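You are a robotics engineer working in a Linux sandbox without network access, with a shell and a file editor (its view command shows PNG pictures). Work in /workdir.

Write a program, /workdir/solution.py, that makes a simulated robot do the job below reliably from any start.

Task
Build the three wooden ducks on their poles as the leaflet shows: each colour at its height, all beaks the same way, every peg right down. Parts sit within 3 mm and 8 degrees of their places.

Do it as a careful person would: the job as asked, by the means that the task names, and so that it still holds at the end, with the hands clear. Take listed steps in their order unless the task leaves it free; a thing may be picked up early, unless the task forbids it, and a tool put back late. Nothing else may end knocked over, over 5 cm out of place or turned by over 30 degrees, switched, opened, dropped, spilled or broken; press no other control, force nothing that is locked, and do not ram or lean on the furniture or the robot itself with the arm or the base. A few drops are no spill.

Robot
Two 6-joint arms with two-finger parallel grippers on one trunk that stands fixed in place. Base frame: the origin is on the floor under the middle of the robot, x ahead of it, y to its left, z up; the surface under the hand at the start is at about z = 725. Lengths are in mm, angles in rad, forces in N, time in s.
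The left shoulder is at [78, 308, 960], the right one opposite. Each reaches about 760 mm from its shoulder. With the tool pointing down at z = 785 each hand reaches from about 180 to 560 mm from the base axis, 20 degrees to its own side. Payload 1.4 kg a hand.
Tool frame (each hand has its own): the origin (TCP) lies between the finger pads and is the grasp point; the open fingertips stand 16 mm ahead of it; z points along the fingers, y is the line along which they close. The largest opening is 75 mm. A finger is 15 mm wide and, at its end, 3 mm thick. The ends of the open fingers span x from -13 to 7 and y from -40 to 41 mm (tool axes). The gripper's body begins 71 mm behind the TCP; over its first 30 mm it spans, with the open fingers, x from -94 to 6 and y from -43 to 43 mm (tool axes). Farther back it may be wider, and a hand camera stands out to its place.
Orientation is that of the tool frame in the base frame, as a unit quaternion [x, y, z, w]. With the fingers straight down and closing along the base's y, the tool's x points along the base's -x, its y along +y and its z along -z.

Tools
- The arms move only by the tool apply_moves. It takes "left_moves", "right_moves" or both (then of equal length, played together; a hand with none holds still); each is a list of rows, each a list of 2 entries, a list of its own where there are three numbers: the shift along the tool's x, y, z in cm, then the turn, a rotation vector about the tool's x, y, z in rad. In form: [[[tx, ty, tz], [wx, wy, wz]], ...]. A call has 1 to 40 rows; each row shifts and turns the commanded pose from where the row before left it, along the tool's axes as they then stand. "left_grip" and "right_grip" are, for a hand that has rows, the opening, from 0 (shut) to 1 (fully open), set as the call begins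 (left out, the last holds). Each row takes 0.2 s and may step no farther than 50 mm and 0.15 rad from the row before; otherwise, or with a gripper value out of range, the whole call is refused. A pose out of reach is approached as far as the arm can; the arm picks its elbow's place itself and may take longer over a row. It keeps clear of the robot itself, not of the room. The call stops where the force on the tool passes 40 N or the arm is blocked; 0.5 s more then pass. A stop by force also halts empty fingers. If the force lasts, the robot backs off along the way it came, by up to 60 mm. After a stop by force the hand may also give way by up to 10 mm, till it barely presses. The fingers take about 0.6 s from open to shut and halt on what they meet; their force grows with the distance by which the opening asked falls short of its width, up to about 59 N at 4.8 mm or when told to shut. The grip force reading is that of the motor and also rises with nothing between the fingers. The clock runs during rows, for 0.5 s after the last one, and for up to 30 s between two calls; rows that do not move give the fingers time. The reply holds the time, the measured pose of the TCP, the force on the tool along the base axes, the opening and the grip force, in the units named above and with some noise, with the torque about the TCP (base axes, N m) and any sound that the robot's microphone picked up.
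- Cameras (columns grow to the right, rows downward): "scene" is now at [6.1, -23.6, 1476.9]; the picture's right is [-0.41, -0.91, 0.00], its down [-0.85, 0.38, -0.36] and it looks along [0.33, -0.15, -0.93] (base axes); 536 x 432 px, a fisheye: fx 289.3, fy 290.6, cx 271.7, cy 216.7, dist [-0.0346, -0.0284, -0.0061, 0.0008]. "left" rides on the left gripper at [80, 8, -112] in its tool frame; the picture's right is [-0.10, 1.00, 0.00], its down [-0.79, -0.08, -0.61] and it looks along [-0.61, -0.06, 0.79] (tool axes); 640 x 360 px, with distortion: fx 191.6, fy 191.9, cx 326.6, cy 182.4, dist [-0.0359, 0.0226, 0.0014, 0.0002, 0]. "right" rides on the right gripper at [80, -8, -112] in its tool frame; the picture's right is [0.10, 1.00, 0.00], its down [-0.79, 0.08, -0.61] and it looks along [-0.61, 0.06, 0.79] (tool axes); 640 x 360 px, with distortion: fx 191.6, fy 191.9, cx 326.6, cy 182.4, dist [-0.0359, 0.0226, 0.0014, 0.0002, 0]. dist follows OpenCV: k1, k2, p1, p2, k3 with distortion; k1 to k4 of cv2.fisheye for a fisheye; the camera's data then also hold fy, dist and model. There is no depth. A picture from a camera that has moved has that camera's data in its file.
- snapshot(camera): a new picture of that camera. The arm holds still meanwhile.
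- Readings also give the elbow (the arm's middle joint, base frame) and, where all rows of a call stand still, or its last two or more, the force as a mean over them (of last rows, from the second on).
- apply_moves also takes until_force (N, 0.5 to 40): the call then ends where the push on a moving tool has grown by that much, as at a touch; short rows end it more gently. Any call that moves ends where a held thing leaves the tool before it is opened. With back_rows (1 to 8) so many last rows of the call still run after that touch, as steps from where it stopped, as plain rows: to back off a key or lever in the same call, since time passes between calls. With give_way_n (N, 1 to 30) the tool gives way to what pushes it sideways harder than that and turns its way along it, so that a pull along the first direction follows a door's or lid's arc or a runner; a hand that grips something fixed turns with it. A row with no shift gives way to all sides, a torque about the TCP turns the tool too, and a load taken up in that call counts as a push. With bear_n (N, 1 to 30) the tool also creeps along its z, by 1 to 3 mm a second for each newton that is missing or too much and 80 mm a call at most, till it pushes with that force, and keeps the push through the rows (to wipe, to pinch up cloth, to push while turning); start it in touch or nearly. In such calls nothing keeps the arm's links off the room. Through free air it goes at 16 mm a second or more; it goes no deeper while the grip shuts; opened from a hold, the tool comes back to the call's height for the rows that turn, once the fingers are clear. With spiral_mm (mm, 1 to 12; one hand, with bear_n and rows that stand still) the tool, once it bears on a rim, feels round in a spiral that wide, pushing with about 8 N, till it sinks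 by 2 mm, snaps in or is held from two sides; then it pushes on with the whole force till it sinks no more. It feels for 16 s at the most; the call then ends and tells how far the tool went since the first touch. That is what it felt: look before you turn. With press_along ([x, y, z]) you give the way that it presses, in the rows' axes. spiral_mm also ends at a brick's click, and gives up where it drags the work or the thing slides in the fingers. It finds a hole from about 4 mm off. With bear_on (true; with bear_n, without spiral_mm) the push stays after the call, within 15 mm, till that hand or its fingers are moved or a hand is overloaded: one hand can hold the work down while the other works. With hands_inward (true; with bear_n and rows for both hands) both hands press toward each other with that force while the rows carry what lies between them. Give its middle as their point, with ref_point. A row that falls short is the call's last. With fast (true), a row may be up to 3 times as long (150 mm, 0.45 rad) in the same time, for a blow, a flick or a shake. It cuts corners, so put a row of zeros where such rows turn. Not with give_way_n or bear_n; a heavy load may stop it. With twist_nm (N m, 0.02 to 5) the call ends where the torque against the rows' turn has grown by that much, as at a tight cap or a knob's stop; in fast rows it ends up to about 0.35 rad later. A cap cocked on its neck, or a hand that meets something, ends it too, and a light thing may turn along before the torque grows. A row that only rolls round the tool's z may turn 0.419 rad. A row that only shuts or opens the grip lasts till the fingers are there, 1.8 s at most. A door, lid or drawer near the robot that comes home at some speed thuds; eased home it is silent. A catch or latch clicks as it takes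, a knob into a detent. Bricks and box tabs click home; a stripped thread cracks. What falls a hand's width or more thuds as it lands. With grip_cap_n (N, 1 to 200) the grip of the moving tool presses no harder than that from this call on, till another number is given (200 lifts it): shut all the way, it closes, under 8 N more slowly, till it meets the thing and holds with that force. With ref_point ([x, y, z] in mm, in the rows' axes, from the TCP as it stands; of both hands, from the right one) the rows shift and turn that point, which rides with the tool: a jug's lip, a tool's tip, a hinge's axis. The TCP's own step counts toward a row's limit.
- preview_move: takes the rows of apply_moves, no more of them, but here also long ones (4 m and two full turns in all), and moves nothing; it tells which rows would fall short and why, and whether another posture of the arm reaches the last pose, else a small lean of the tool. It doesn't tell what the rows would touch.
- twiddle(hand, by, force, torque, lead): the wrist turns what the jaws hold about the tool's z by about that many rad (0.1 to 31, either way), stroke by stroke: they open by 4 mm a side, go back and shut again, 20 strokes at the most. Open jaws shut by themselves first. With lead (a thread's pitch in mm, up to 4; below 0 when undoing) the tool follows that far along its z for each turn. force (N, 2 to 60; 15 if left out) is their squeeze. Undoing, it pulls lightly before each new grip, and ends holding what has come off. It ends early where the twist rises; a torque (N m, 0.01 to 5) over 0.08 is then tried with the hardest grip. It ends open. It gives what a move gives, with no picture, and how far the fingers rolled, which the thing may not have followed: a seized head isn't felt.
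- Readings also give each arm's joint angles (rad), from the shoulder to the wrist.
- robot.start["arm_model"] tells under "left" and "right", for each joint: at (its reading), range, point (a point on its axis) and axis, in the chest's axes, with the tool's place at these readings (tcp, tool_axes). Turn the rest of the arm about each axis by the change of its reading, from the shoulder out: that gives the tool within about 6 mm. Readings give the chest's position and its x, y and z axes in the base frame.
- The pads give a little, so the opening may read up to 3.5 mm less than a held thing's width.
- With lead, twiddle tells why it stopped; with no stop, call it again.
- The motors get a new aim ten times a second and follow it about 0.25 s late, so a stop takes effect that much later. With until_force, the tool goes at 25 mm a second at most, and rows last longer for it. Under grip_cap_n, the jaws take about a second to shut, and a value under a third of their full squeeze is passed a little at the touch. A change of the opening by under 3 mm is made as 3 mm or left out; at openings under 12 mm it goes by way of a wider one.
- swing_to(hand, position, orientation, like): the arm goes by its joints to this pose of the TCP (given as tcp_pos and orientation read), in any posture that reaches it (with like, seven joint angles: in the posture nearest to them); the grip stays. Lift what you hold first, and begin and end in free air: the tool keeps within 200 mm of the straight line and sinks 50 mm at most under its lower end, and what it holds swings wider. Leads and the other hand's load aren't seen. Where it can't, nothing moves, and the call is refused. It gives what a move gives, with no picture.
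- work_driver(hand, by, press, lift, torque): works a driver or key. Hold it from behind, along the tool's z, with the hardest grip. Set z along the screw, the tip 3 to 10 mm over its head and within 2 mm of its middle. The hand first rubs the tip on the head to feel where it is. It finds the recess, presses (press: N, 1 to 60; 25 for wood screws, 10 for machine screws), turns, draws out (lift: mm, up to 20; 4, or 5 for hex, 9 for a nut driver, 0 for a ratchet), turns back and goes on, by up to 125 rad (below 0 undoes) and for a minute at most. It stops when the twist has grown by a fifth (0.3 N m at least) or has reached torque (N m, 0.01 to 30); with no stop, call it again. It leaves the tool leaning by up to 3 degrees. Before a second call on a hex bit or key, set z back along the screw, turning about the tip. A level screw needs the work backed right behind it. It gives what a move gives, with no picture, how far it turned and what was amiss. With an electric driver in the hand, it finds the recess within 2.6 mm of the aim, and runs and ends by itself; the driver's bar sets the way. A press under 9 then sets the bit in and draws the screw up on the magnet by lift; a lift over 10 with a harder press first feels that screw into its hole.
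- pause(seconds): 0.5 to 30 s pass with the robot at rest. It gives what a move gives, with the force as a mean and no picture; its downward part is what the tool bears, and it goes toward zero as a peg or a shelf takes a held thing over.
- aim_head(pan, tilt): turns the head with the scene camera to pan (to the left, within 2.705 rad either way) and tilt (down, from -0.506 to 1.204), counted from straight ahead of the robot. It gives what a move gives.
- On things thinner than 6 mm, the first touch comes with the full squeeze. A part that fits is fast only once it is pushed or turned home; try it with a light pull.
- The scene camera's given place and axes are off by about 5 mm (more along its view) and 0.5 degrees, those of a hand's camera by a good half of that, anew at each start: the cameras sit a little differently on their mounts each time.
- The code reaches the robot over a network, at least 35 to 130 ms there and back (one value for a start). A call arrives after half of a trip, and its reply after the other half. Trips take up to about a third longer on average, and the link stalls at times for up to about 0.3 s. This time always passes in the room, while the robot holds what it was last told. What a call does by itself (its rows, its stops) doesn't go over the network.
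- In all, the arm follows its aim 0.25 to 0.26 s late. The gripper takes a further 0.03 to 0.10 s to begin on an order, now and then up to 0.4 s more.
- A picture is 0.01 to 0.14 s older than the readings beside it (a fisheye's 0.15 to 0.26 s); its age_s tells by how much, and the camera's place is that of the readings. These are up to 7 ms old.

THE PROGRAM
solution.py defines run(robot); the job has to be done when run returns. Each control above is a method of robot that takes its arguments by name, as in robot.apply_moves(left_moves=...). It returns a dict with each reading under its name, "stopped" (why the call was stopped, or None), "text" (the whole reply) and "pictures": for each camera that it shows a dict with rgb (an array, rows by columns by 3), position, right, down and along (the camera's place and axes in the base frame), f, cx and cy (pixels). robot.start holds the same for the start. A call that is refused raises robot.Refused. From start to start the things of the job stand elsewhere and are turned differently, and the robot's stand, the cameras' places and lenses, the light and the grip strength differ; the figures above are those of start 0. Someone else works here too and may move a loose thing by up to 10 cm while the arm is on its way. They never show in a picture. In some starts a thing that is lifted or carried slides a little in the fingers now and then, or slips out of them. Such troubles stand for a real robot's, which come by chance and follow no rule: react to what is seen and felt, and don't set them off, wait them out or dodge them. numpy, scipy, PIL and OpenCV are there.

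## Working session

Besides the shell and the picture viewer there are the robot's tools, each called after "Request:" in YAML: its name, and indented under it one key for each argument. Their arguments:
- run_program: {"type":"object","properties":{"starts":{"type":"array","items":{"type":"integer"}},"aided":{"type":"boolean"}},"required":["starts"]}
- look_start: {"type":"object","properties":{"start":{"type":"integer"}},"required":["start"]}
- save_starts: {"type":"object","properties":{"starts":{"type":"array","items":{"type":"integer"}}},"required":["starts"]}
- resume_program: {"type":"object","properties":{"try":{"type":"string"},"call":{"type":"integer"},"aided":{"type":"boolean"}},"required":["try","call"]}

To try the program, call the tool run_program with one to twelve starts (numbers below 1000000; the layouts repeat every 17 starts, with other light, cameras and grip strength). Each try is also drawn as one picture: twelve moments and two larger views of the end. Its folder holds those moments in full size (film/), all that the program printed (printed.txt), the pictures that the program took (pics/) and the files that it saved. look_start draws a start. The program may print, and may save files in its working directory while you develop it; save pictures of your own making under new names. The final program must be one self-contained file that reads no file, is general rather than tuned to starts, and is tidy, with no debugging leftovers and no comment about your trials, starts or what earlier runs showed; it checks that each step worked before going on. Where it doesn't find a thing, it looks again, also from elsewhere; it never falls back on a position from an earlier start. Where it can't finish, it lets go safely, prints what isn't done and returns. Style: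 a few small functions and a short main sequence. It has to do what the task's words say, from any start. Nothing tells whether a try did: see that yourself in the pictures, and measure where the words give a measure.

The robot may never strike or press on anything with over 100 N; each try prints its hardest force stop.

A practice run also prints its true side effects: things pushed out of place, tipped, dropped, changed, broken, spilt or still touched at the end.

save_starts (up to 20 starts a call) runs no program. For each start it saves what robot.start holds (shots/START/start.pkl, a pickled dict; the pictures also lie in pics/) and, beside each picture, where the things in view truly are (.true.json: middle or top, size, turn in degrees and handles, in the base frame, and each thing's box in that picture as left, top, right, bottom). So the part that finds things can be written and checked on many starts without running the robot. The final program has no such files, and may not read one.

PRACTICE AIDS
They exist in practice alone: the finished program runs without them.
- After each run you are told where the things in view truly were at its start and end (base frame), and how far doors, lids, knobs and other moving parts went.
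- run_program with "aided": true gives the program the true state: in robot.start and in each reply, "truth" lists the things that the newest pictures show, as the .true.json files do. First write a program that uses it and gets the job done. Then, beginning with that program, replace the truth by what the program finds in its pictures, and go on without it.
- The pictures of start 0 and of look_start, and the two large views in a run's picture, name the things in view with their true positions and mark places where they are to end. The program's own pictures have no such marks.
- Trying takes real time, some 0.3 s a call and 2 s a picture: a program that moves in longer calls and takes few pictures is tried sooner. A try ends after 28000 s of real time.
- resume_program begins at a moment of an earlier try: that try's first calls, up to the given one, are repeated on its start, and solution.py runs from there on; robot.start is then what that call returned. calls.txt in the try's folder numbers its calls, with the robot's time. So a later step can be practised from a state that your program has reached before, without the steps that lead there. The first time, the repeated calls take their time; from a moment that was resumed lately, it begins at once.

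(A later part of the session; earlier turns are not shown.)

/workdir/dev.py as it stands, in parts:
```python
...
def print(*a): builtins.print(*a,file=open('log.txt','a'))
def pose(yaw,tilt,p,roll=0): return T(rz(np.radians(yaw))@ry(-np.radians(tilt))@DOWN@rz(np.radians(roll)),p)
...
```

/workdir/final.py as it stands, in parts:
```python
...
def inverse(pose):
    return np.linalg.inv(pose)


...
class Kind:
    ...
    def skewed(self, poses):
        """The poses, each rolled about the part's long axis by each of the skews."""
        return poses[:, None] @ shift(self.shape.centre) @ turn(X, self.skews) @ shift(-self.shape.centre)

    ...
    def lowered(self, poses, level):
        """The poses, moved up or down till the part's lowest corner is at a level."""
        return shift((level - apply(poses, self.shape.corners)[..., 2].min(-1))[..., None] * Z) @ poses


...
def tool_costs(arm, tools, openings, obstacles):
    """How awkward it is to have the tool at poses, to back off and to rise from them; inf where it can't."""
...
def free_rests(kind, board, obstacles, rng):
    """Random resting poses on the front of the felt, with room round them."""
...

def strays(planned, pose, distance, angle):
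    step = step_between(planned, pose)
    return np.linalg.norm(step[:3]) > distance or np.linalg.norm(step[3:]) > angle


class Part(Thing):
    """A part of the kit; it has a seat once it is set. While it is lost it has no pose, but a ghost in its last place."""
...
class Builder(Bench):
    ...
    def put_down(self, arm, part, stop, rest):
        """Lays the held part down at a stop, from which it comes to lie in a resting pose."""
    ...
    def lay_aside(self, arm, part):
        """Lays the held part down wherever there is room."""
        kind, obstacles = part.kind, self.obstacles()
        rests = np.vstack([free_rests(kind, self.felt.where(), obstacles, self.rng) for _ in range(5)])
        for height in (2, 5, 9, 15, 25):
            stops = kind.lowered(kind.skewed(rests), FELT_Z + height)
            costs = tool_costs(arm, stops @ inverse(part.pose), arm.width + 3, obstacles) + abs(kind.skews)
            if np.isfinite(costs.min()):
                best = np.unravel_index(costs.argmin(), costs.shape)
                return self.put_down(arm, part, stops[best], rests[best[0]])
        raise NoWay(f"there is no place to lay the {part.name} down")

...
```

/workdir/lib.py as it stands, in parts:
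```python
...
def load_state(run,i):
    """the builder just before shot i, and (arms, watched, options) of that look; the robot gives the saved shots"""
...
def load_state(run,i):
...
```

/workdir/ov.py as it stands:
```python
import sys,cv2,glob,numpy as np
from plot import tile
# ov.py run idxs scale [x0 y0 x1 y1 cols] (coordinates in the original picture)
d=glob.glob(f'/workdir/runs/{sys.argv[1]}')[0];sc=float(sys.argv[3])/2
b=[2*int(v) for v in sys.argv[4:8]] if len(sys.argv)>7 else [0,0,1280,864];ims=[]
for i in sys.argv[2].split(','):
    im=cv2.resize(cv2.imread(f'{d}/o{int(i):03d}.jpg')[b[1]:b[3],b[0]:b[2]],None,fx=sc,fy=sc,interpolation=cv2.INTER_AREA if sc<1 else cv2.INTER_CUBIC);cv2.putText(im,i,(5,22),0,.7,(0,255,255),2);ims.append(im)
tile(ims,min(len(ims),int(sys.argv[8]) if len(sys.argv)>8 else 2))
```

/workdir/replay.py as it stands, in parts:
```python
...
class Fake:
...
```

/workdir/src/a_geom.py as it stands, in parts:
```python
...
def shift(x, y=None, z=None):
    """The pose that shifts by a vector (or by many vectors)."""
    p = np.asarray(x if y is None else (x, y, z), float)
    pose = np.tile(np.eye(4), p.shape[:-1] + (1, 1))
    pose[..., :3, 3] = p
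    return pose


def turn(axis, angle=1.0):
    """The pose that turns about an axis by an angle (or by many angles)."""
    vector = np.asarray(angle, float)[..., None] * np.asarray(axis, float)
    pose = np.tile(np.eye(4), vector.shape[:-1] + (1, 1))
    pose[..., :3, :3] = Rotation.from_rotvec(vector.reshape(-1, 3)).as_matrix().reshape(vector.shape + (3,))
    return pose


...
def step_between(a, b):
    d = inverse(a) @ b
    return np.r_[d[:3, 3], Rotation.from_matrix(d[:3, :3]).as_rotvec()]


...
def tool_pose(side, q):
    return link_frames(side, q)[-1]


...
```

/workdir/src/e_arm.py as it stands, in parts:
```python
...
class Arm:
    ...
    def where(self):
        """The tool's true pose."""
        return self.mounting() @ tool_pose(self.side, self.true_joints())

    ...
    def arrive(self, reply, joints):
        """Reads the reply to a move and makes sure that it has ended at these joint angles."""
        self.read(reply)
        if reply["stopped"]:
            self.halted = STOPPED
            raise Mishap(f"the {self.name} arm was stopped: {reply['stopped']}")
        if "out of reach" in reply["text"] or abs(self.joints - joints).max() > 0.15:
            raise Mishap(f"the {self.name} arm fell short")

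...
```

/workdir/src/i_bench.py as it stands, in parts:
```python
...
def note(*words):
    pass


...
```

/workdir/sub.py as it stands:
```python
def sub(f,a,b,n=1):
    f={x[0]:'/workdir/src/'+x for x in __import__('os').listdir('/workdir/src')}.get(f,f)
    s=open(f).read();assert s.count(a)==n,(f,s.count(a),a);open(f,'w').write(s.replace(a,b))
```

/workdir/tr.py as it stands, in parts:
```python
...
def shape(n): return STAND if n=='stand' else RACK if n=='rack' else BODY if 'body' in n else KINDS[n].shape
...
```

Request:
run_program:
  starts: [130,131,132,133,134,135,136,137,138,139,140,141]
  aided: true

```text
start 130: the program ran to its end; ended at 1476 s after 614 calls; force stops 0; side effects: none; picture: runs/057_start130/film.png
truly, at the start (base frame, mm): short pole middle [450.0, -245.0, 783.0], turned -90.0 degrees; red duck body middle [445.0, 298.0, 750.0], turned -175.0 degrees; duck neck middle [423.0, -95.0, 762.0], turned -26.0 degrees; duck head middle [417.0, 198.0, 743.0], turned -105.0 degrees; long pole middle [450.0, -305.0, 813.0], turned -90.0 degrees; yellow duck body middle [525.0, 229.0, 750.0], turned -27.0 degrees; duck neck middle [579.0, -300.0, 762.0], turned 66.0 degrees; duck head middle [525.0, 455.0, 739.0], turned 52.0 degrees; middle pole middle [450.0, -185.0, 798.0], turned -90.0 degrees; blue duck body middle [397.0, 46.0, 749.0], turned 55.0 degrees; duck neck middle [495.0, -275.0, 762.0], turned 77.0 degrees; duck head middle [459.0, 347.0, 743.0], turned -31.0 degrees; duck kit board middle [550.0, 35.0, 736.0], turned -90.0 degrees; walnut stand middle [560.0, 35.0, 749.0], turned -90.0 degrees
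truly, at the end (base frame, mm): short pole middle [560.0, 132.0, 799.0], turned -90.0 degrees; red duck body middle [560.0, 126.0, 850.0], turned -90.0 degrees; duck neck middle [559.0, 152.0, 876.0], turned 0.0 degrees; duck head middle [559.0, 161.0, 903.0], turned -90.0 degrees; long pole middle [560.0, 35.0, 829.0], turned -89.0 degrees; yellow duck body middle [560.0, 28.0, 910.0], turned -89.0 degrees; duck neck middle [561.0, -42.0, 906.0], turned 89.0 degrees; duck head middle [559.0, 64.0, 963.0], turned -89.0 degrees; middle pole middle [560.0, -62.0, 814.0], turned -91.0 degrees; blue duck body middle [560.0, -69.0, 880.0], turned -91.0 degrees; duck neck middle [560.0, 54.0, 936.0], turned 91.0 degrees; duck head middle [561.0, -33.0, 933.0], turned -91.0 degrees
truly, parts that move: ginger sweet carton back flap turns from 0 (shut) to 108 (open) degrees: 106 at the start, 106 to 106 on the way, 106 at the end; ginger sweet carton left flap turns from 0 (shut) to 108 (open) degrees: 100 at the start, 100 to 100 on the way, 100 at the end
Trying again: the left arm fell short
Trying again: the yellow body has moved
Trying again: the yellow body has moved
Trying again: the fingers did not get to the head
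Trying again: the fingers did not get to the head

start 131: the program ran to its end; ended at 1245 s after 529 calls; force stops 0; side effects: none; picture: runs/057_start131/film.png
truly, at the start (base frame, mm): short pole middle [400.0, -395.0, 783.0], turned -90.0 degrees; red duck body middle [376.0, 87.0, 750.0], turned 68.0 degrees; duck neck middle [437.0, -302.0, 762.0], turned -169.0 degrees; duck head middle [332.0, 180.0, 734.0], turned -61.0 degrees; long pole middle [400.0, -455.0, 813.0], turned -90.0 degrees; yellow duck body middle [341.0, -156.0, 746.0], turned 149.0 degrees; duck neck middle [460.0, -507.0, 762.0], turned -83.0 degrees; duck head middle [464.0, 317.0, 734.0], turned -17.0 degrees; middle pole middle [400.0, -335.0, 798.0], turned -90.0 degrees; blue duck body middle [358.0, -7.0, 750.0], turned 155.0 degrees; duck neck middle [525.0, -404.0, 762.0], turned 85.0 degrees; duck head middle [398.0, -84.0, 743.0], turned 152.0 degrees; walnut stand middle [510.0, -115.0, 749.0], turned -90.0 degrees; duck kit board middle [500.0, -115.0, 736.0], turned -90.0 degrees
truly, at the end (base frame, mm): short pole middle [508.0, -19.0, 799.0], turned -90.0 degrees; red duck body middle [508.0, -25.0, 850.0], turned -90.0 degrees; duck neck middle [509.0, -96.0, 936.0], turned 180.0 degrees; duck head middle [509.0, -87.0, 963.0], turned -90.0 degrees; long pole middle [508.0, -116.0, 829.0], turned -91.0 degrees; yellow duck body middle [508.0, -122.0, 910.0], turned -92.0 degrees; duck neck middle [508.0, 1.0, 876.0], turned 0.0 degrees; duck head middle [508.0, 11.0, 903.0], turned -90.0 degrees; middle pole middle [508.0, -213.0, 814.0], turned -90.0 degrees; blue duck body middle [508.0, -219.0, 880.0], turned -90.0 degrees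; duck neck middle [508.0, -193.0, 906.0], turned 89.0 degrees; duck head middle [508.0, -183.0, 933.0], turned -91.0 degrees
truly, parts that move: ginger sweet carton back flap turns from 0 (shut) to 108 (open) degrees: 106 at the start, 106 to 106 on the way, 106 at the end; ginger sweet carton left flap turns from 0 (shut) to 108 (open) degrees: 100 at the start, 100 to 100 on the way, 100 at the end

start 132: the program ran to its end; ended at 1612 s after 698 calls; force stops 0; side effects: none; picture: runs/057_start132/film.png
truly, at the start (base frame, mm): short pole middle [450.0, -245.0, 783.0], turned -90.0 degrees; red duck body middle [500.0, 269.0, 750.0], turned -90.0 degrees; duck neck middle [469.0, -95.0, 762.0], turned -143.0 degrees; duck head middle [517.0, 439.0, 743.0], turned -171.0 degrees; long pole middle [450.0, -305.0, 813.0], turned -90.0 degrees; yellow duck body middle [560.0, 269.0, 750.0], turned -90.0 degrees; duck neck middle [562.0, -269.0, 762.0], turned 6.0 degrees; duck head middle [449.0, 394.0, 743.0], turned -23.0 degrees; middle pole middle [450.0, -185.0, 798.0], turned -90.0 degrees; blue duck body middle [414.0, 137.0, 750.0], turned -81.0 degrees; duck head middle [442.0, 317.0, 743.0], turned -136.0 degrees; walnut stand middle [560.0, 35.0, 749.0], turned -90.0 degrees; duck kit board middle [550.0, 35.0, 736.0], turned -90.0 degrees
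truly, at the end (base frame, mm): short pole middle [557.0, 131.0, 799.0], turned -90.0 degrees; red duck body middle [557.0, 124.0, 850.0], turned -90.0 degrees; duck neck middle [557.0, 150.0, 876.0], turned -90.0 degrees; duck head middle [558.0, -34.0, 933.0], turned -91.0 degrees; long pole middle [557.0, 34.0, 829.0], turned -90.0 degrees; yellow duck body middle [558.0, 27.0, 910.0], turned -89.0 degrees; duck neck middle [558.0, -43.0, 906.0], turned -1.0 degrees; duck head middle [558.0, 160.0, 903.0], turned -90.0 degrees; middle pole middle [557.0, -63.0, 814.0], turned -90.0 degrees; blue duck body middle [557.0, -69.0, 880.0], turned -91.0 degrees; duck neck middle [557.0, 53.0, 936.0], turned 91.0 degrees; duck head middle [557.0, 63.0, 963.0], turned -89.0 degrees
truly, parts that move: ginger sweet carton back flap turns from 0 (shut) to 108 (open) degrees: 106 at the start, 106 to 106 on the way, 106 at the end; ginger sweet carton left flap turns from 0 (shut) to 108 (open) degrees: 100 at the start, 100 to 100 on the way, 100 at the end
Trying again: the blue body has moved
Trying again: the neck has slid in the fingers, or its seat has moved
Trying again: there is no place to lay the neck down
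Trying again: the head has moved
Trying again: the head is not where it was

start 133: the program ran to its end; ended at 1693 s after 685 calls; force stops 0; side effects: none; picture: runs/057_start133/film.png
truly, at the start (base frame, mm): short pole middle [450.0, -245.0, 783.0], turned -90.0 degrees; red duck body middle [379.0, 314.0, 736.0], turned 95.0 degrees; duck neck middle [460.0, -133.0, 762.0], turned 88.0 degrees; duck head middle [559.0, 302.0, 743.0], turned 114.0 degrees; long pole middle [450.0, -305.0, 813.0], turned -90.0 degrees; yellow duck body middle [428.0, 138.0, 750.0], turned -135.0 degrees; duck neck middle [395.0, -322.0, 753.0], turned -141.0 degrees; duck head middle [582.0, 386.0, 743.0], turned -91.0 degrees; middle pole middle [450.0, -185.0, 798.0], turned -90.0 degrees; blue duck body middle [406.0, 426.0, 750.0], turned 124.0 degrees; duck neck middle [568.0, -231.0, 762.0], turned -113.0 degrees; duck head middle [574.0, 458.0, 734.0], turned 7.0 degrees; walnut stand middle [560.0, 35.0, 749.0], turned -90.0 degrees; duck kit board middle [550.0, 35.0, 736.0], turned -90.0 degrees
truly, at the end (base frame, mm): short pole middle [559.0, 132.0, 799.0], turned -89.0 degrees; red duck body middle [560.0, 126.0, 850.0], turned -88.0 degrees; duck neck middle [559.0, 152.0, 876.0], turned -179.0 degrees; duck head middle [560.0, -33.0, 933.0], turned -90.0 degrees; long pole middle [560.0, 35.0, 829.0], turned -90.0 degrees; yellow duck body middle [560.0, 28.0, 910.0], turned -90.0 degrees; duck neck middle [560.0, 54.0, 936.0], turned -90.0 degrees; duck head middle [559.0, 161.0, 903.0], turned -89.0 degrees; middle pole middle [560.0, -62.0, 814.0], turned -90.0 degrees; blue duck body middle [560.0, -68.0, 880.0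], turned -90.0 degrees; duck neck middle [560.0, -43.0, 906.0], turned -90.0 degrees; duck head middle [560.0, 64.0, 963.0], turned -91.0 degrees
truly, parts that move: ginger sweet carton back flap turns from 0 (shut) to 108 (open) degrees: 106 at the start, 106 to 106 on the way, 106 at the end; ginger sweet carton left flap turns from 0 (shut) to 108 (open) degrees: 100 at the start, 100 to 100 on the way, 100 at the end
Trying again: the red body has slid in the fingers

start 134: the program ran to its end; ended at 1407 s after 571 calls; force stops 0; side effects: none; picture: runs/057_start134/film.png
truly, at the start (base frame, mm): short pole middle [400.0, -295.0, 783.0], turned -90.0 degrees; red duck body middle [372.0, 70.0, 750.0], turned 65.0 degrees; duck neck middle [346.0, -153.0, 753.0], turned -133.0 degrees; duck head middle [413.0, 175.0, 743.0], turned 165.0 degrees; long pole middle [400.0, -355.0, 813.0], turned -90.0 degrees; yellow duck body middle [473.0, 263.0, 750.0], turned 40.0 degrees; duck neck middle [345.0, -330.0, 753.0], turned 86.0 degrees; duck head middle [371.0, 380.0, 743.0], turned -74.0 degrees; middle pole middle [400.0, -235.0, 798.0], turned -90.0 degrees; blue duck body middle [345.0, 248.0, 749.0], turned 8.0 degrees; duck neck middle [493.0, -409.0, 762.0], turned 74.0 degrees; duck head middle [486.0, 378.0, 743.0], turned 176.0 degrees; walnut stand middle [510.0, -15.0, 749.0], turned -90.0 degrees; duck kit board middle [500.0, -15.0, 736.0], turned -90.0 degrees
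truly, at the end (base frame, mm): short pole middle [509.0, 82.0, 799.0], turned -89.0 degrees; red duck body middle [509.0, 76.0, 850.0], turned -89.0 degrees; duck neck middle [510.0, -92.0, 906.0], turned -91.0 degrees; duck head middle [509.0, 111.0, 903.0], turned -91.0 degrees; long pole middle [510.0, -15.0, 829.0], turned -89.0 degrees; yellow duck body middle [510.0, -22.0, 910.0], turned -89.0 degrees; duck neck middle [510.0, 4.0, 936.0], turned -179.0 degrees; duck head middle [511.0, -83.0, 933.0], turned -91.0 degrees; middle pole middle [510.0, -112.0, 814.0], turned -90.0 degrees; blue duck body middle [510.0, -118.0, 880.0], turned -91.0 degrees; duck neck middle [509.0, 102.0, 876.0], turned 180.0 degrees; duck head middle [510.0, 13.0, 963.0], turned -89.0 degrees
truly, parts that move: ginger sweet carton back flap turns from 0 (shut) to 108 (open) degrees: 106 at the start, 106 to 106 on the way, 106 at the end; ginger sweet carton left flap turns from 0 (shut) to 108 (open) degrees: 100 at the start, 100 to 100 on the way, 100 at the end
Trying again: the head is not where it was

start 135: the program ran to its end; ended at 1185 s after 515 calls; force stops 0; side effects: none; picture: runs/057_start135/film.png
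truly, at the start (base frame, mm): short pole middle [400.0, -345.0, 783.0], turned -90.0 degrees; red duck body middle [357.0, 38.0, 750.0], turned 179.0 degrees; duck neck middle [514.0, -252.0, 762.0], turned 18.0 degrees; duck head middle [424.0, 333.0, 743.0], turned -167.0 degrees; long pole middle [400.0, -405.0, 813.0], turned -90.0 degrees; yellow duck body middle [517.0, 274.0, 750.0], turned -125.0 degrees; duck neck middle [471.0, -482.0, 753.0], turned 161.0 degrees; duck head middle [364.0, 229.0, 743.0], turned 12.0 degrees; middle pole middle [400.0, -285.0, 798.0], turned -90.0 degrees; blue duck body middle [375.0, 128.0, 750.0], turned -45.0 degrees; duck neck middle [570.0, -429.0, 762.0], turned 25.0 degrees; duck head middle [465.0, 182.0, 743.0], turned 112.0 degrees; duck kit board middle [500.0, -65.0, 736.0], turned -90.0 degrees; walnut stand middle [510.0, -65.0, 749.0], turned -90.0 degrees
truly, at the end (base frame, mm): short pole middle [510.0, 32.0, 799.0], turned -90.0 degrees; red duck body middle [510.0, 25.0, 850.0], turned -90.0 degrees; duck neck middle [510.0, -46.0, 936.0], turned 1.0 degrees; duck head middle [510.0, 61.0, 903.0], turned -90.0 degrees; long pole middle [509.0, -65.0, 829.0], turned -90.0 degrees; yellow duck body middle [509.0, -72.0, 910.0], turned -91.0 degrees; duck neck middle [510.0, 52.0, 876.0], turned 180.0 degrees; duck head middle [510.0, -133.0, 933.0], turned -91.0 degrees; middle pole middle [509.0, -162.0, 814.0], turned -91.0 degrees; blue duck body middle [509.0, -169.0, 880.0], turned -92.0 degrees; duck neck middle [510.0, -142.0, 906.0], turned -1.0 degrees; duck head middle [510.0, -36.0, 963.0], turned -90.0 degrees
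truly, parts that move: ginger sweet carton back flap turns from 0 (shut) to 108 (open) degrees: 106 at the start, 106 to 106 on the way, 106 at the end; ginger sweet carton left flap turns from 0 (shut) to 108 (open) degrees: 100 at the start, 100 to 100 on the way, 100 at the end

start 136: the program ran to its end; ended at 1746 s after 748 calls; force stops 0; side effects: none; picture: runs/057_start136/film.png
truly, at the start (base frame, mm): short pole middle [400.0, -395.0, 783.0], turned -90.0 degrees; red duck body middle [428.0, 309.0, 746.0], turned 32.0 degrees; duck neck middle [346.0, -117.0, 753.0], turned 81.0 degrees; duck head middle [514.0, 310.0, 738.0], turned -55.0 degrees; long pole middle [400.0, -455.0, 813.0], turned -90.0 degrees; yellow duck body middle [510.0, 119.0, 750.0], turned -90.0 degrees; duck neck middle [370.0, -368.0, 762.0], turned -23.0 degrees; duck head middle [385.0, 39.0, 743.0], turned 131.0 degrees; middle pole middle [400.0, -335.0, 798.0], turned -90.0 degrees; blue duck body middle [375.0, 214.0, 750.0], turned 130.0 degrees; duck neck middle [410.0, -521.0, 762.0], turned -131.0 degrees; duck head middle [344.0, 109.0, 739.0], turned -152.0 degrees; walnut stand middle [510.0, -115.0, 749.0], turned -90.0 degrees; duck kit board middle [500.0, -115.0, 736.0], turned -90.0 degrees
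truly, at the end (base frame, mm): short pole middle [508.0, -19.0, 799.0], turned -91.0 degrees; red duck body middle [508.0, -25.0, 850.0], turned -91.0 degrees; duck neck middle [509.0, 1.0, 876.0], turned -1.0 degrees; duck head middle [509.0, -86.0, 963.0], turned -90.0 degrees; long pole middle [509.0, -116.0, 829.0], turned 0.0 degrees; yellow duck body middle [509.0, -122.0, 910.0], turned -90.0 degrees; duck neck middle [509.0, -96.0, 936.0], turned 0.0 degrees; duck head middle [509.0, 11.0, 903.0], turned -91.0 degrees; middle pole middle [509.0, -213.0, 814.0], turned -90.0 degrees; blue duck body middle [509.0, -219.0, 880.0], turned -90.0 degrees; duck neck middle [509.0, -193.0, 906.0], turned -90.0 degrees; duck head middle [509.0, -183.0, 933.0], turned -90.0 degrees
truly, parts that move: ginger sweet carton back flap turns from 0 (shut) to 108 (open) degrees: 106 at the start, 106 to 106 on the way, 106 at the end; ginger sweet carton left flap turns from 0 (shut) to 108 (open) degrees: 100 at the start, 100 to 100 on the way, 100 at the end
Trying again: the yellow body is not where it was
Trying again: the fingers did not close on the head

start 137: the program ran to its end; ended at 1779 s after 764 calls; force stops 0; side effects: none; picture: runs/057_start137/film.png
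truly, at the start (base frame, mm): short pole middle [500.0, -245.0, 783.0], turned -90.0 degrees; red duck body middle [463.0, 44.0, 750.0], turned -131.0 degrees; duck neck middle [474.0, -93.0, 762.0], turned -97.0 degrees; duck head middle [616.0, 323.0, 743.0], turned -15.0 degrees; long pole middle [500.0, -305.0, 813.0], turned -90.0 degrees; yellow duck body middle [558.0, 440.0, 750.0], turned -177.0 degrees; duck neck middle [467.0, -330.0, 762.0], turned -125.0 degrees; duck head middle [445.0, 453.0, 734.0], turned -104.0 degrees; middle pole middle [500.0, -185.0, 798.0], turned -90.0 degrees; blue duck body middle [489.0, 355.0, 750.0], turned 115.0 degrees; duck neck middle [652.0, -248.0, 762.0], turned -47.0 degrees; duck head middle [440.0, 145.0, 738.0], turned -27.0 degrees; walnut stand middle [610.0, 35.0, 749.0], turned -90.0 degrees; duck kit board middle [600.0, 35.0, 736.0], turned -90.0 degrees
truly, at the end (base frame, mm): short pole middle [608.0, 131.0, 799.0], turned -89.0 degrees; red duck body middle [608.0, 125.0, 850.0], turned -88.0 degrees; duck neck middle [608.0, 151.0, 876.0], turned -87.0 degrees; duck head middle [609.0, -33.0, 933.0], turned -88.0 degrees; long pole middle [609.0, 34.0, 829.0], turned -89.0 degrees; yellow duck body middle [609.0, 28.0, 910.0], turned -89.0 degrees; duck neck middle [609.0, 54.0, 936.0], turned -89.0 degrees; duck head middle [607.0, 161.0, 903.0], turned -87.0 degrees; middle pole middle [610.0, -63.0, 814.0], turned -89.0 degrees; blue duck body middle [610.0, -69.0, 880.0], turned -89.0 degrees; duck neck middle [610.0, -43.0, 906.0], turned -89.0 degrees; duck head middle [609.0, 64.0, 963.0], turned -89.0 degrees
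truly, parts that move: ginger sweet carton back flap turns from 0 (shut) to 108 (open) degrees: 106 at the start, 106 to 106 on the way, 106 at the end; ginger sweet carton left flap turns from 0 (shut) to 108 (open) degrees: 100 at the start, 100 to 100 on the way, 100 at the end
Trying again: the fingers did not close on the head
Trying again: the head has moved
Trying again: the head has moved
Trying again: the head has moved

start 138: the program ran to its end; ended at 1642 s after 712 calls; force stops 0; side effects: none; picture: runs/057_start138/film.png
truly, at the start (base frame, mm): short pole middle [450.0, -245.0, 783.0], turned -90.0 degrees; red duck body middle [382.0, 79.0, 736.0], turned 90.0 degrees; duck neck middle [447.0, -114.0, 762.0], turned 158.0 degrees; duck head middle [456.0, 356.0, 743.0], turned -112.0 degrees; long pole middle [450.0, -305.0, 813.0], turned -90.0 degrees; yellow duck body middle [389.0, 218.0, 741.0], turned 96.0 degrees; duck neck middle [465.0, -361.0, 762.0], turned 18.0 degrees; duck head middle [387.0, 434.0, 738.0], turned 13.0 degrees; middle pole middle [450.0, -185.0, 798.0], turned -90.0 degrees; blue duck body middle [586.0, 286.0, 750.0], turned 3.0 degrees; duck neck middle [493.0, -212.0, 762.0], turned 146.0 degrees; duck head middle [395.0, 345.0, 734.0], turned -105.0 degrees; walnut stand middle [560.0, 35.0, 749.0], turned -90.0 degrees; duck kit board middle [550.0, 35.0, 736.0], turned -90.0 degrees
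truly, at the end (base frame, mm): short pole middle [560.0, 131.0, 799.0], turned -90.0 degrees; red duck body middle [560.0, 125.0, 850.0], turned -91.0 degrees; duck neck middle [560.0, 151.0, 876.0], turned 179.0 degrees; duck head middle [560.0, 161.0, 903.0], turned -91.0 degrees; long pole middle [559.0, 34.0, 829.0], turned -1.0 degrees; yellow duck body middle [559.0, 28.0, 910.0], turned -91.0 degrees; duck neck middle [559.0, -43.0, 906.0], turned 89.0 degrees; duck head middle [560.0, -33.0, 933.0], turned -92.0 degrees; middle pole middle [559.0, -63.0, 814.0], turned -90.0 degrees; blue duck body middle [559.0, -69.0, 880.0], turned -90.0 degrees; duck neck middle [560.0, 54.0, 936.0], turned 180.0 degrees; duck head middle [560.0, 63.0, 963.0], turned -90.0 degrees
truly, parts that move: ginger sweet carton back flap turns from 0 (shut) to 108 (open) degrees: 106 at the start, 106 to 106 on the way, 106 at the end; ginger sweet carton left flap turns from 0 (shut) to 108 (open) degrees: 100 at the start, 100 to 100 on the way, 100 at the end
Trying again: the long pole has slid in the fingers, or its seat has moved
Trying again: the right arm fell short

start 139: the program ran to its end; ended at 972 s after 317 calls; force stops 0; side effects: sotdae body2 is still touched; picture: runs/057_start139/film.png
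truly, at the start (base frame, mm): short pole middle [450.0, -395.0, 783.0], turned -90.0 degrees; red duck body middle [403.0, -10.0, 750.0], turned -147.0 degrees; duck neck middle [399.0, -352.0, 753.0], turned 12.0 degrees; duck head middle [487.0, 177.0, 743.0], turned -158.0 degrees; long pole middle [450.0, -455.0, 813.0], turned -90.0 degrees; yellow duck body middle [590.0, 113.0, 750.0], turned 57.0 degrees; duck neck middle [540.0, -517.0, 762.0], turned 103.0 degrees; duck head middle [591.0, 256.0, 743.0], turned -159.0 degrees; middle pole middle [450.0, -335.0, 798.0], turned -90.0 degrees; blue duck body middle [479.0, 68.0, 750.0], turned -177.0 degrees; duck neck middle [577.0, -424.0, 741.0], turned 82.0 degrees; duck head middle [395.0, 272.0, 734.0], turned 94.0 degrees
truly, at the end (base frame, mm): short pole middle [558.0, -18.0, 799.0], turned -88.0 degrees; red duck body middle [558.0, -24.0, 850.0], turned -88.0 degrees; duck neck middle [399.0, -352.0, 753.0], turned 12.0 degrees; duck head middle [487.0, 177.0, 743.0], turned -158.0 degrees; long pole middle [559.0, -115.0, 829.0], turned -89.0 degrees; yellow duck body middle [590.0, 113.0, 750.0], turned 57.0 degrees; duck neck middle [540.0, -517.0, 762.0], turned 103.0 degrees; duck head middle [591.0, 256.0, 743.0], turned -159.0 degrees; middle pole middle [559.0, -212.0, 814.0], turned -89.0 degrees; blue duck body middle [464.0, 47.0, 812.0], turned -114.0 degrees; duck neck middle [577.0, -424.0, 741.0], turned 82.0 degrees; duck head middle [395.0, 272.0, 734.0], turned 94.0 degrees; walnut stand middle [559.0, -115.0, 749.0], turned -90.0 degrees; duck kit board middle [550.0, -115.0, 736.0], turned -90.0 degrees; wooden ducks leaflet middle [848.0, 138.0, 858.0], turned -97.0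 degrees
truly, parts that move: ginger sweet carton back flap turns from 0 (shut) to 108 (open) degrees: 106 at the start, 106 to 106 on the way, 106 at the end
Trying again: the red body has slid in the fingers
Trying again: the blue body has slid in the fingers
Trying again: there is no place to lay the blue body down
Trying again: there is no place to lay the blue body down
Trying again: there is no place to lay the blue body down
Trying again: there is no place to lay the blue body down
Trying again: there is no place to lay the blue body down
Trying again: there is no place to lay the blue body down
Trying again: there is no place to lay the blue body down
Trying again: there is no place to lay the blue body down
Trying again: there is no place to lay the blue body down
Trying again: there is no place to lay the blue body down
Trying again: there is no place to lay the blue body down
Trying again: there is no place to lay the blue body down
Trying again: there is no place to lay the blue body down
Trying again: there is no place to lay the blue body down
Trying again: there is no place to lay the blue body down
Trying again: there is no place to lay the blue body down
Trying again: there is no place to lay the blue body down
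Trying again: there is no place to lay the blue body down
Trying again: there is no place to lay the blue body down
Trying again: there is no place to lay the blue body down
Trying again: there is no place to lay the blue body down
Trying again: there is no place to lay the blue body down
Trying again: there is no place to lay the blue body down
Trying again: there is no place to lay the blue body down
Trying again: there is no place to lay the blue body down
Trying again: there is no place to lay the blue body down
Trying again: there is no place to lay the blue body down
Trying again: there is no place to lay the blue body down
Trying again: there is no place to lay the blue body down
Trying again: there is no place to lay the blue body down
Trying again: there is no place to lay the blue body down
Trying again: there is no place to lay the blue body down
Trying again: there is no place to lay the blue body down
Trying again: there is no place to lay the blue body down
Trying again: there is no place to lay the blue body down
Trying again: there is no place to lay the blue body down
Trying again: there is no place to lay the blue body down
Trying again: there is no place to lay the blue body down
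Not done: the blue body and what goes on it
Not done: the yellow body and what goes on it
Not done: the neck and what goes on it

start 140: the program ran to its end; ended at 1883 s after 820 calls; force stops 0; side effects: none; picture: runs/057_start140/film.png
truly, at the start (base frame, mm): short pole middle [500.0, -395.0, 783.0], turned -90.0 degrees; red duck body middle [440.0, 196.0, 746.0], turned -179.0 degrees; duck neck middle [627.0, -285.0, 762.0], turned 23.0 degrees; duck head middle [576.0, 307.0, 739.0], turned 118.0 degrees; long pole middle [500.0, -455.0, 813.0], turned -90.0 degrees; yellow duck body middle [564.0, 87.0, 750.0], turned 68.0 degrees; duck neck middle [629.0, -378.0, 762.0], turned 32.0 degrees; duck head middle [495.0, 280.0, 743.0], turned -97.0 degrees; middle pole middle [500.0, -335.0, 798.0], turned -90.0 degrees; blue duck body middle [493.0, -117.0, 750.0], turned 106.0 degrees; duck neck middle [517.0, -510.0, 762.0], turned 61.0 degrees; duck head middle [632.0, 281.0, 743.0], turned -16.0 degrees; duck kit board middle [600.0, -115.0, 736.0], turned -90.0 degrees; walnut stand middle [610.0, -115.0, 749.0], turned -90.0 degrees
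truly, at the end (base frame, mm): short pole middle [609.0, -18.0, 799.0], turned -90.0 degrees; red duck body middle [609.0, -25.0, 850.0], turned -90.0 degrees; duck neck middle [609.0, -96.0, 936.0], turned 0.0 degrees; duck head middle [609.0, -86.0, 963.0], turned -90.0 degrees; long pole middle [609.0, -116.0, 829.0], turned -90.0 degrees; yellow duck body middle [609.0, -122.0, 910.0], turned -90.0 degrees; duck neck middle [610.0, 2.0, 876.0], turned 90.0 degrees; duck head middle [608.0, -183.0, 933.0], turned -90.0 degrees; middle pole middle [609.0, -213.0, 814.0], turned -90.0 degrees; blue duck body middle [608.0, -219.0, 880.0], turned -90.0 degrees; duck neck middle [608.0, -193.0, 906.0], turned -180.0 degrees; duck head middle [610.0, 11.0, 903.0], turned -90.0 degrees
truly, parts that move: ginger sweet carton back flap turns from 0 (shut) to 108 (open) degrees: 106 at the start, 106 to 106 on the way, 106 at the end
Trying again: the head has moved
Trying again: the head has moved
Trying again: the head has moved
Trying again: the fingers did not close on the head

start 141: the program ran to its end; ended at 1174 s after 517 calls; force stops 0; side effects: none; picture: runs/057_start141/film.png
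truly, at the start (base frame, mm): short pole middle [350.0, -245.0, 783.0], turned -90.0 degrees; red duck body middle [474.0, 271.0, 750.0], turned -127.0 degrees; duck neck middle [293.0, -103.0, 753.0], turned 77.0 degrees; duck head middle [394.0, 413.0, 743.0], turned 144.0 degrees; long pole middle [350.0, -305.0, 813.0], turned -90.0 degrees; yellow duck body middle [338.0, 148.0, 750.0], turned -42.0 degrees; duck neck middle [315.0, -333.0, 762.0], turned -79.0 degrees; duck head middle [460.0, 439.0, 743.0], turned -160.0 degrees; middle pole middle [350.0, -185.0, 798.0], turned -90.0 degrees; blue duck body middle [323.0, 288.0, 750.0], turned 16.0 degrees; duck neck middle [478.0, -386.0, 753.0], turned -39.0 degrees; duck head middle [333.0, 429.0, 743.0], turned -81.0 degrees; walnut stand middle [460.0, 35.0, 749.0], turned -90.0 degrees; duck kit board middle [450.0, 35.0, 736.0], turned -90.0 degrees
truly, at the end (base frame, mm): short pole middle [460.0, 132.0, 799.0], turned -91.0 degrees; red duck body middle [460.0, 125.0, 850.0], turned -91.0 degrees; duck neck middle [460.0, 151.0, 876.0], turned 179.0 degrees; duck head middle [461.0, -33.0, 933.0], turned -90.0 degrees; long pole middle [460.0, 35.0, 829.0], turned 1.0 degrees; yellow duck body middle [460.0, 28.0, 910.0], turned -89.0 degrees; duck neck middle [459.0, 54.0, 936.0], turned -89.0 degrees; duck head middle [461.0, 161.0, 903.0], turned -91.0 degrees; middle pole middle [460.0, -62.0, 814.0], turned 0.0 degrees; blue duck body middle [460.0, -68.0, 880.0], turned -91.0 degrees; duck neck middle [461.0, -42.0, 906.0], turned 0.0 degrees; duck head middle [459.0, 64.0, 963.0], turned -89.0 degrees; ginger sweet carton left flap middle [574.0, -730.0, 941.0], turned to 100.0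 degrees (shut 0.0, open 108.0)
truly, parts that move: ginger sweet carton left flap turns from 0 (shut) to 108 (open) degrees: 100 at the start, 100 to 100 on the way, 100 at the end; ginger sweet carton back flap turns from 0 (shut) to 108 (open) degrees: 106 at the start, 106 to 106 on the way, 106 at the end
```

```bash
cd /workdir; grep -a -n -B22 -A6 "MISHAP the blue body has slid" runs/057_start139/log.txt | cut -c1-200; tail -3 runs/057_start139/log.txt | cut -c1-200; echo; grep -a -n -B10 -A10 "MISHAP there is no place" runs/057_start132/log.txt | cut -c1-200; echo; grep -a -h "TEXT" runs/057*/log.txt | cut -c1-200; grep -a -B6 "TEXT.*reach" runs/057_start130/log.txt runs/057_start138/log.txt | cut -c1-200
```

```text
173-    shot 104 r [ 0.6 -0.4  0.1] felt 0.87 stand 0.97 blue bod 0.68 t 0.3
174-      again blue body 0.59 -> 0.56 63 -> 61
175-    shot 105 r [-0.6  0.7  0.3] felt 0.80 stand 0.90 blue bod 0.59 t 0.7
176-  lowest 734.54274980787
177-      again blue body 0.08 -> 0.95 13 -> 165
178-    shot 106 l [-0.4  0.1  0.7] felt 0.99 stand 0.96 blue bod 0.95 t 1.4
179-    shot 107 l [-1.  -1.6  0.5] felt 0.99 stand 0.75 blue bod 0.90 t 0.5
180-PICK blue body left cost 0.1 level 0 skew 0.00 at [25.48 12.31 11.65] z [ 0.28  0.18 -0.94] call 263
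181-    shot 108 l [-0.4 -0.1  0.6] felt 0.91 stand 0.84 blue bod 0.98 t 0.4
182-    shot 109 l [-2.9 -1.6  0.6] felt 0.85 stand 0.85 blue bod 0.94 t 0.3
183-    shot 110 l [-1.7 -0.2  0.3] felt 0.99 stand 0.87 blue bod 0.94 t 0.2
184-  grasp miss [-1.72 -1.9  -0.65 -0.02 -0.3  -0.06]
185-    shot 111 l [-1.6  0.2  0.4] felt 0.99 stand 0.90 blue bod 0.96 t 0.3
186-  grasp miss [-2.69 -5.75  1.71  0.89 -0.41  0.26]
187-    shot 112 l [-1.6 -0.2 -0.1] felt 0.99 stand 0.85 blue bod 0.95 t 0.4
188-  grasp miss [ 0.85  1.18 -1.99 -0.59  0.06 -0.34]
189-  width 23.5 23.3
190-    shot 113 l [-1.5  0.3  0. ] felt 0.99 stand 0.87 blue bod 0.93 t 0.2
191-TO 3 cost 1.6 [450.52  46.89 746.9 ] z [-0.15 -0.32 -0.93] call 277
192-DEV left [ -3.68 -38.05 -24.72  49.08 -18.31  -7.15]
193-      again blue body 0.23 -> 0.98 25 -> 128
194-    shot 114 l [ 0.1  0.1 -0.2] felt 0.99 stand 0.76 blue bod 0.98 t 0.8
195:MISHAP the blue body has slid in the fingers call 279
196-MISHAP there is no place to lay the blue body down call 281
197-MISHAP there is no place to lay the blue body down call 282
198-MISHAP there is no place to lay the blue body down call 283
199-MISHAP there is no place to lay the blue body down call 284
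200-MISHAP there is no place to lay the blue body down call 285
201-MISHAP there is no place to lay the blue body down call 286
MISHAP there is no place to lay the blue body down call 316
MISHAP there is no place to lay the blue body down call 317
END calls 317 shots 115 real 1819 time 972.4 cpu 412 MB 262

303-    shot 197 r [-1.3  0.4 -0.5] felt 0.98 stand 0.71 neck 0.63 t 0.7
304-TO 3 cost 0.5 [564.22  58.15 922.99] z [ 0.5   0.49 -0.71] call 455
305-DEV right [ -3.26 -27.48  41.45 -10.62  -6.13  -5.39]
306-  lookout [-171.08  154.78   36.22] own [-101.16 -115.35   65.2 ]
307-    shot 198 lr [ 0.9  1.9 -0.1] [-0.1 -0.4  0.3] felt 0.95 stand 0.83 long pol 0.82 yellow b 0.85 neck 0.75 t 0.8
308-  drift [-3.94 -2.87 -9.2 ]
309-    shot 200 lr [-0.4 -0.1 -0.3] [ 0.3 -0.2 -0. ] felt 0.91 stand 0.84 long pol 0.77 yellow b 0.85 neck 0.76 t 1.2
310-      roll neck -30 2.06 -> 2.33
311-    shot 202 lr [-0.6 -0.5 -1.3] [-0.  -0.3 -0. ] felt 0.89 stand 0.81 long pol 0.76 yellow b 0.87 neck 0.73 t 1.4
312-MISHAP the neck has slid in the fingers, or its seat has moved call 468
313:MISHAP there is no place to lay the neck down call 470
314-    shot 204 r [ 0.9  1.1 -0.2] felt 0.96 stand 0.93 neck 0.82 t 0.6
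315-    shot 205 r [-0.4  0.5 -0.4] felt 0.99 stand 0.93 neck 0.79 t 0.6
316-    shot 206 r [-0.4  0.6 -0.2] felt 1.00 stand 0.77 neck 0.77 t 0.6
317-  lowest 753.8687198389413
318-      again neck 0.12 -> 0.57 13 -> 59
319-    shot 207 r [-0.9  2.3 -0.1] felt 0.99 stand 0.94 neck 0.57 t 1.3
320-      again neck 0.58 -> 0.58 59 -> 58
321-    shot 208 r [-0.6  1.3  0.3] felt 0.98 stand 0.93 neck 0.58 t 1.3
322-PICK neck right cost 1.6 level 0 skew 0.00 at [-11.38  -6.57  24.52] z [ 0.22 -0.17 -0.96] call 484
323-    shot 209 r [0.8 0.3 0.3] felt 0.97 stand 0.81 neck 0.75 t 0.6

TEXT 184 every row is in reach
TEXT 308 every row is in reach
runs/057_start130/log.txt-  seat [ 0.7  -0.76 -6.39] [-2.41  2.04 -0.3 ]
runs/057_start130/log.txt-  pressed [ -0.42  -0.3  -11.1 ]
runs/057_start130/log.txt-      again short pole 0.60 -> 0.69 89 -> 89
runs/057_start130/log.txt-    shot 78 rl [0.2 0.1 0.1] [0.8 0.3 0.1] felt 1.00 stand 0.82 short po 0.60 red body 0.84 t 1.6
runs/057_start130/log.txt-  seat [ -0.82  -0.67 -10.5 ] [-2.11  1.18  0.15]
runs/057_start130/log.txt-MISHAP the left arm fell short call 182
runs/057_start130/log.txt:TEXT 184 every row is in reach
--
runs/057_start138/log.txt-    shot 121 lr [ 0.5 -0.2  0.2] [-0.6 -0.1 -0.8] felt 0.99 stand 0.88 middle p 0.74 blue bod 0.78 t 0.9
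runs/057_start138/log.txt-  seat [ 2.06 -0.14 -7.09] [-4.43 -2.33 -2.2 ]
runs/057_start138/log.txt-  pressed [  1.27   0.08 -10.36]
runs/057_start138/log.txt-    shot 123 lr [ 0.3 -0.   0.2] [-0.4 -1.2 -0.9] felt 0.98 stand 0.91 middle p 0.73 blue bod 0.83 t 0.7
runs/057_start138/log.txt-  seat [ 0.96  0.22 -9.37] [-2.51 -1.05 -2.25]
runs/057_start138/log.txt-MISHAP the right arm fell short call 306
runs/057_start138/log.txt:TEXT 308 every row is in reach
```

```bash
cd /workdir && sed -n 176,190p runs/057_start130/calls.txt; grep -a -A8 "MISHAP the left arm fell short" runs/057_start130/log.txt | cut -c1-200;  sed -n 300,312p runs/057_start138/calls.txt; grep -a -A8 "MISHAP the right arm fell short" runs/057_start138/log.txt | cut -c1-200; cat lib.py | head -60; cat > t64.py <<'E'
from lib import *
for run,i in(('057_start130',78),('057_start130',80),('057_start138',123),('057_start138',125)):
    b,a=load_state(run,i);print(run,i,[(x.name,x.joints.round(2),(x.aim-x.joints).round(2)) for x in b.arms])
b,(arms,a,k)=load_state('057_start139',114);b.robot=Fake('057_start139',114) if 'Fake' in globals() else None
p=a[0];print(inverse(p.pose).round(2))
E
python3 t64.py; cat t58.py
```

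```text
176 435.4 s snapshot
177 441.0 s apply_moves
178 443.8 s apply_moves
179 443.9 s snapshot
180 444.1 s snapshot
181 447.1 s apply_moves
182 449.8 s apply_moves
183 450.9 s pause
184 451.0 s preview_move
185 451.8 s apply_moves
186 452.6 s swing_to
187 453.4 s swing_to
188 462.4 s apply_moves
189 470.4 s apply_moves
190 470.5 s snapshot
MISHAP the left arm fell short call 182
TEXT 184 every row is in reach
PICK blue body left cost 3.5 level 1 skew 0.00 at [ 3.11  0.   27.05] z [ 0.46  0.28 -0.84] call 187
    shot 80 l [ 0.2 -1.3 -1.9] felt 0.99 stand 0.73 blue bod 0.90 t 0.5
      again stand 0.57 -> 0.53 84 -> 77
    shot 81 l [-0.6 -1.1 -0.2] felt 0.99 stand 0.57 blue bod 0.89 t 1.2
      again stand 0.50 -> 0.43 69 -> 59
    shot 82 l [ 0.5  0.6 -0. ] felt 0.98 stand 0.50 blue bod 0.92 t 1.2
  grasp miss [ 1.18  0.51  0.35 -0.03 -0.05 -0.15]
300 740.5 s snapshot
301 745.9 s apply_moves
302 748.6 s apply_moves
303 748.7 s snapshot
304 748.7 s snapshot
305 750.7 s apply_moves
306 753.3 s apply_moves
307 754.3 s pause
308 754.3 s preview_move
309 755.1 s apply_moves
310 755.9 s swing_to
311 756.6 s swing_to
312 763.6 s apply_moves
MISHAP the right arm fell short call 306
TEXT 308 every row is in reach
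      again neck 0.50 -> 0.84 51 -> 59
    shot 125 r [1.6 0.9 0.1] felt 1.00 stand 0.88 neck 0.84 t 1.5
      again neck 0.47 -> 0.71 48 -> 73
    shot 126 r [-0.1  0.6 -0.2] felt 0.99 stand 0.95 neck 0.71 t 1.3
PICK yellow body left cost 3.5 level 1 skew 0.00 at [ 1.58  0.   27.46] z [-0.02  0.18 -0.98] call 316
    shot 127 l [ 1.  -0.6  0.1] felt 1.00 stand 0.95 yellow b 1.00 t 0.3
    shot 128 l [-1.2 -0.5 -0.1] felt 0.99 stand 0.91 yellow b 0.97 t 0.3
import glob,sys,pickle,builtins,os,time
sys.path.insert(0,'/workdir')
for f in sorted(glob.glob('/workdir/src/*.py')): exec(compile(open(f).read(),f,'exec'))
np.set_printoptions(precision=2,suppress=True,linewidth=190)
from plot import *
def log(*a): builtins.print(*a,file=open('log.txt','a'))
def draw(view,things,solids,sc=2):
    im=cv2.resize(np.clip(view.image[:,:,::-1],0,255).astype(np.uint8),None,fx=sc,fy=sc,interpolation=cv2.INTER_CUBIC).copy()
    for t in things:
        o=Outline(view,t.shape,t.where(),view.hands*(t.name!='finger')+[(s.shape,s.where(),s.blur) for s in solids if s is not t])
        for u in (view.project(o.point,t.where())+.5)*sc-.5: cv2.circle(im,tuple(np.round(u*16).astype(int)),9,(255,0,255) if t.name!='finger' else (0,255,255),-1,cv2.LINE_AA,4)
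    return im
def load(run,i): return pickle.load(open(glob.glob(f'/workdir/runs/{run}')[0]+f'/shot{i:03d}.pkl','rb'))
import io
def _reg():
    r={n:v for n,v in globals().items() if isinstance(v,Shape)}
    for n,k in KINDS.items(): r['K'+n]=k;r['S'+n]=k.shape
    for s in FINGERS: r['F%d'%s]=FINGERS[s]
    return r
def dump_state(b,extra,path):
    ids={id(v):n for n,v in _reg().items()};ids[id(b.robot)]='robot'
    class P(pickle.Pickler):
        def persistent_id(s,o): return 'view' if isinstance(o,View) else ids.get(id(o))
    P(open(path,'wb')).dump((b,extra))
def load_state(run,i):
    """the builder just before shot i, and (arms, watched, options) of that look; the robot gives the saved shots"""
    class R:
        n=i;calls=0
        def snapshot(s,camera): p=load(run,s.n);s.n+=1;assert p['cam']==camera;return {'pictures':{camera:p}}
    reg=dict(_reg(),robot=R(),view=None)
    class U(pickle.Unpickler):
        def persistent_load(s,k): return reg[k]
    return U(open(glob.glob(f'/workdir/runs/{run}')[0]+f'/st{i:03d}.pkl','rb')).load()
_ls=load_state
def load_state(run,i):
    b,extra=_ls(run,i)
    for a in b.arms:
        if not hasattr(a,'bracket'):
            M=[]
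            for k in range(1,30):
                p=load(run,k)
                if p['cam']==a.name:
                    T=shift(p['read'][a.name+'_tcp_pos']);T[:3,:3]=Rotation.from_quat(p['read'][a.name+'_orientation']).as_matrix();M.append(inverse(T)@View(p).pose)
            a.bracket=M[0]@step_pose(np.median([step_between(M[0],m) for m in M],0))
    return b,extra
057_start130 78 [('left', array([0.2 , 1.2 , 0.5 , 1.42, 1.32, 1.72]), array([-0.  ,  0.  , -0.02,  0.01,  0.  ,  0.  ])), ('right', array([ 0.89,  0.67,  1.62, -0.  ,  2.4 ,  0.57]), array([ 0.  ,  0.01,  0.  , -0.02, -0.  , -0.01]))]
057_start130 80 [('left', array([ 1.02,  0.77,  1.65,  0.69,  2.12, -1.19]), array([ 0.  ,  0.01,  0.01, -0.01,  0.01, -0.01])), ('right', array([-0.79,  0.05,  1.7 ,  1.39,  1.58, -0.29]), array([-0.  , -0.01,  0.01,  0.01, -0.01, -0.  ]))]
057_start138 123 [('left', array([ 0.88,  0.5 ,  1.8 , -0.21,  2.17,  0.26]), array([-0.  ,  0.01, -0.01, -0.01, -0.01, -0.01])), ('right', array([ 0.26,  1.08,  0.67,  1.11,  0.71, -1.22]), array([ 0.  ,  0.01, -0.03,  0.01,  0.01, -0.  ]))]
057_start138 125 [('left', array([-0.79,  0.05,  1.72,  1.39,  1.58, -0.28]), array([-0.01, -0.01, -0.01,  0.01, -0.01, -0.01])), ('right', array([ 0.83,  0.38,  2.02,  0.82,  1.64, -0.69]), array([ 0.  , -0.01,  0.01, -0.01,  0.01,  0.01]))]
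[[-0.93  0.   -0.36 25.06]
 [ 0.36  0.   -0.93 12.23]
 [-0.   -1.   -0.   11.81]
 [ 0.    0.    0.    1.  ]]
# replays the looks of 105's neck insertion with the creep taken from the pictures
from lib import *
run='048_start105';b,_=load_state(run,186)
for i in range(186,206,2):
    c,(arms,w,k)=load_state(run,i)
    l=b.arms[0];l.follow(c.arms[0].pose,.97)
    neck=b.on(l)[0];body=[p for p in b.parts if p.name=='yellow body'][0]
    if i>=200: b.shake(l,body)
    sc=b.look(b.arms[::-1],neck,*b.chain(body))
    print(i,(neck.where()-body.where()@body.kind.socket)[:3,3]-(0,0,10),body.pose[:3,3],['%.2f'%sc[t] for t in (neck,body)],[t['centre'] for t in load(run,i)['truth'] if 'neck' in t['name']][-1])
```

```bash
cd /workdir && python3 ov.py 057_start139 113,114 1 && echo ok
```

```text
ok
```

View /workdir/v/a.png

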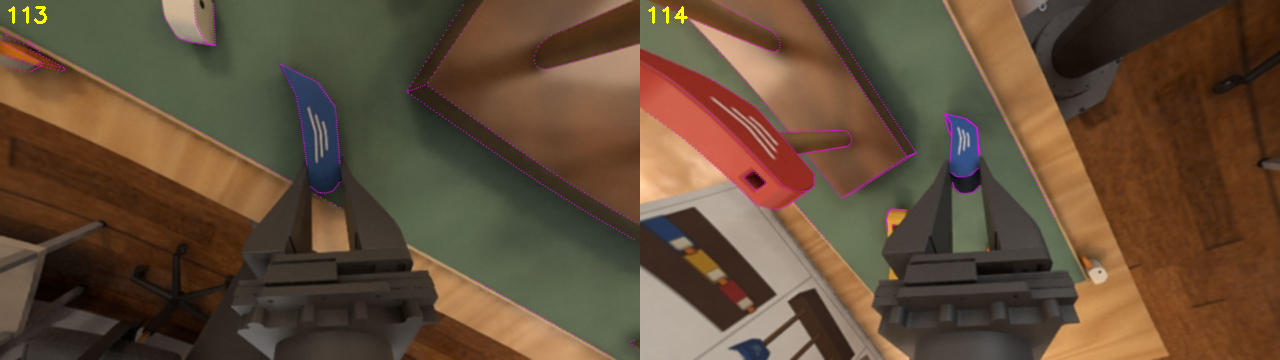

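```bash
cd /workdir && python3 - <<'E'
from sub import sub
sub('j','''        """Lays the held part down wherever there is room."""
        kind, obstacles = part.kind, self.obstacles()
        rests = np.vstack([free_rests(kind, self.felt.where(), obstacles, self.rng) for _ in range(5)])
        for height in (2, 5, 9, 15, 25):
            stops = kind.lowered(kind.skewed(rests), FELT_Z + height)
            costs = tool_costs(arm, stops @ inverse(part.pose), arm.width + 3, obstacles) + abs(kind.skews)
            if np.isfinite(costs.min()):
                best = np.unravel_index(costs.argmin(), costs.shape)
                return self.put_down(arm, part, stops[best], rests[best[0]])
''','''        """Lays the held part down wherever there is room; one that has swung round in the fingers touches down tipped."""
        kind, obstacles, middle = part.kind, self.obstacles(), shift(part.shape.centre)
        rests = np.vstack([free_rests(kind, self.felt.where(), obstacles, self.rng) for _ in range(5)])
        for height, tip in ((2, 0), (5, 0), (2, 0.25), (9, 0), (2, 0.5), (5, 0.5), (15, 0), (5, 0.8), (9, 1.2), (20, 1.5)):
            tips = middle @ turn(part.pose[1, :3], np.unique([-tip, tip])) @ inverse(middle)
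            stops = kind.lowered(kind.skewed(rests)[:, None] @ tips[:, None], FELT_Z + height)
            costs = tool_costs(arm, stops @ inverse(part.pose), arm.width + 3, obstacles) + abs(kind.skews)
            if np.isfinite(costs.min()):
                best = np.unravel_index(costs.argmin(), costs.shape)
                note("ASIDE", height, tip, "cost %.1f" % costs[best])
                return self.put_down(arm, part, stops[best], rests[best[0]])
''')
sub('i','''def strays(planned, pose, distance, angle):
    step = step_between(planned, pose)
    return np.linalg.norm(step[:3]) > distance or np.linalg.norm(step[3:]) > angle


''','')
sub('e','''        if "out of reach" in reply["text"] or abs(self.joints - joints).max() > 0.15:
''','''        astray = abs(self.joints - joints).max() > 0.15 and strays(tool_pose(self.side, joints), self.pose, 25, 0.12)
        if astray or "out of reach" in reply["text"]:
''')
E
grep -n "def step_between" -A8 src/a_geom.py
```

```text
60:def step_between(a, b):
61-    d = inverse(a) @ b
62-    return np.r_[d[:3, 3], Rotation.from_matrix(d[:3, :3]).as_rotvec()]
63-
64-
65-def adjoint(pose):
66-    """Carries a small step from a pose's own axes to those of its parent."""
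67-    r = pose[:3, :3]
68-    return np.block([[r, np.cross(pose[:3, 3], r.T).T], [np.zeros((3, 3)), r]])
```

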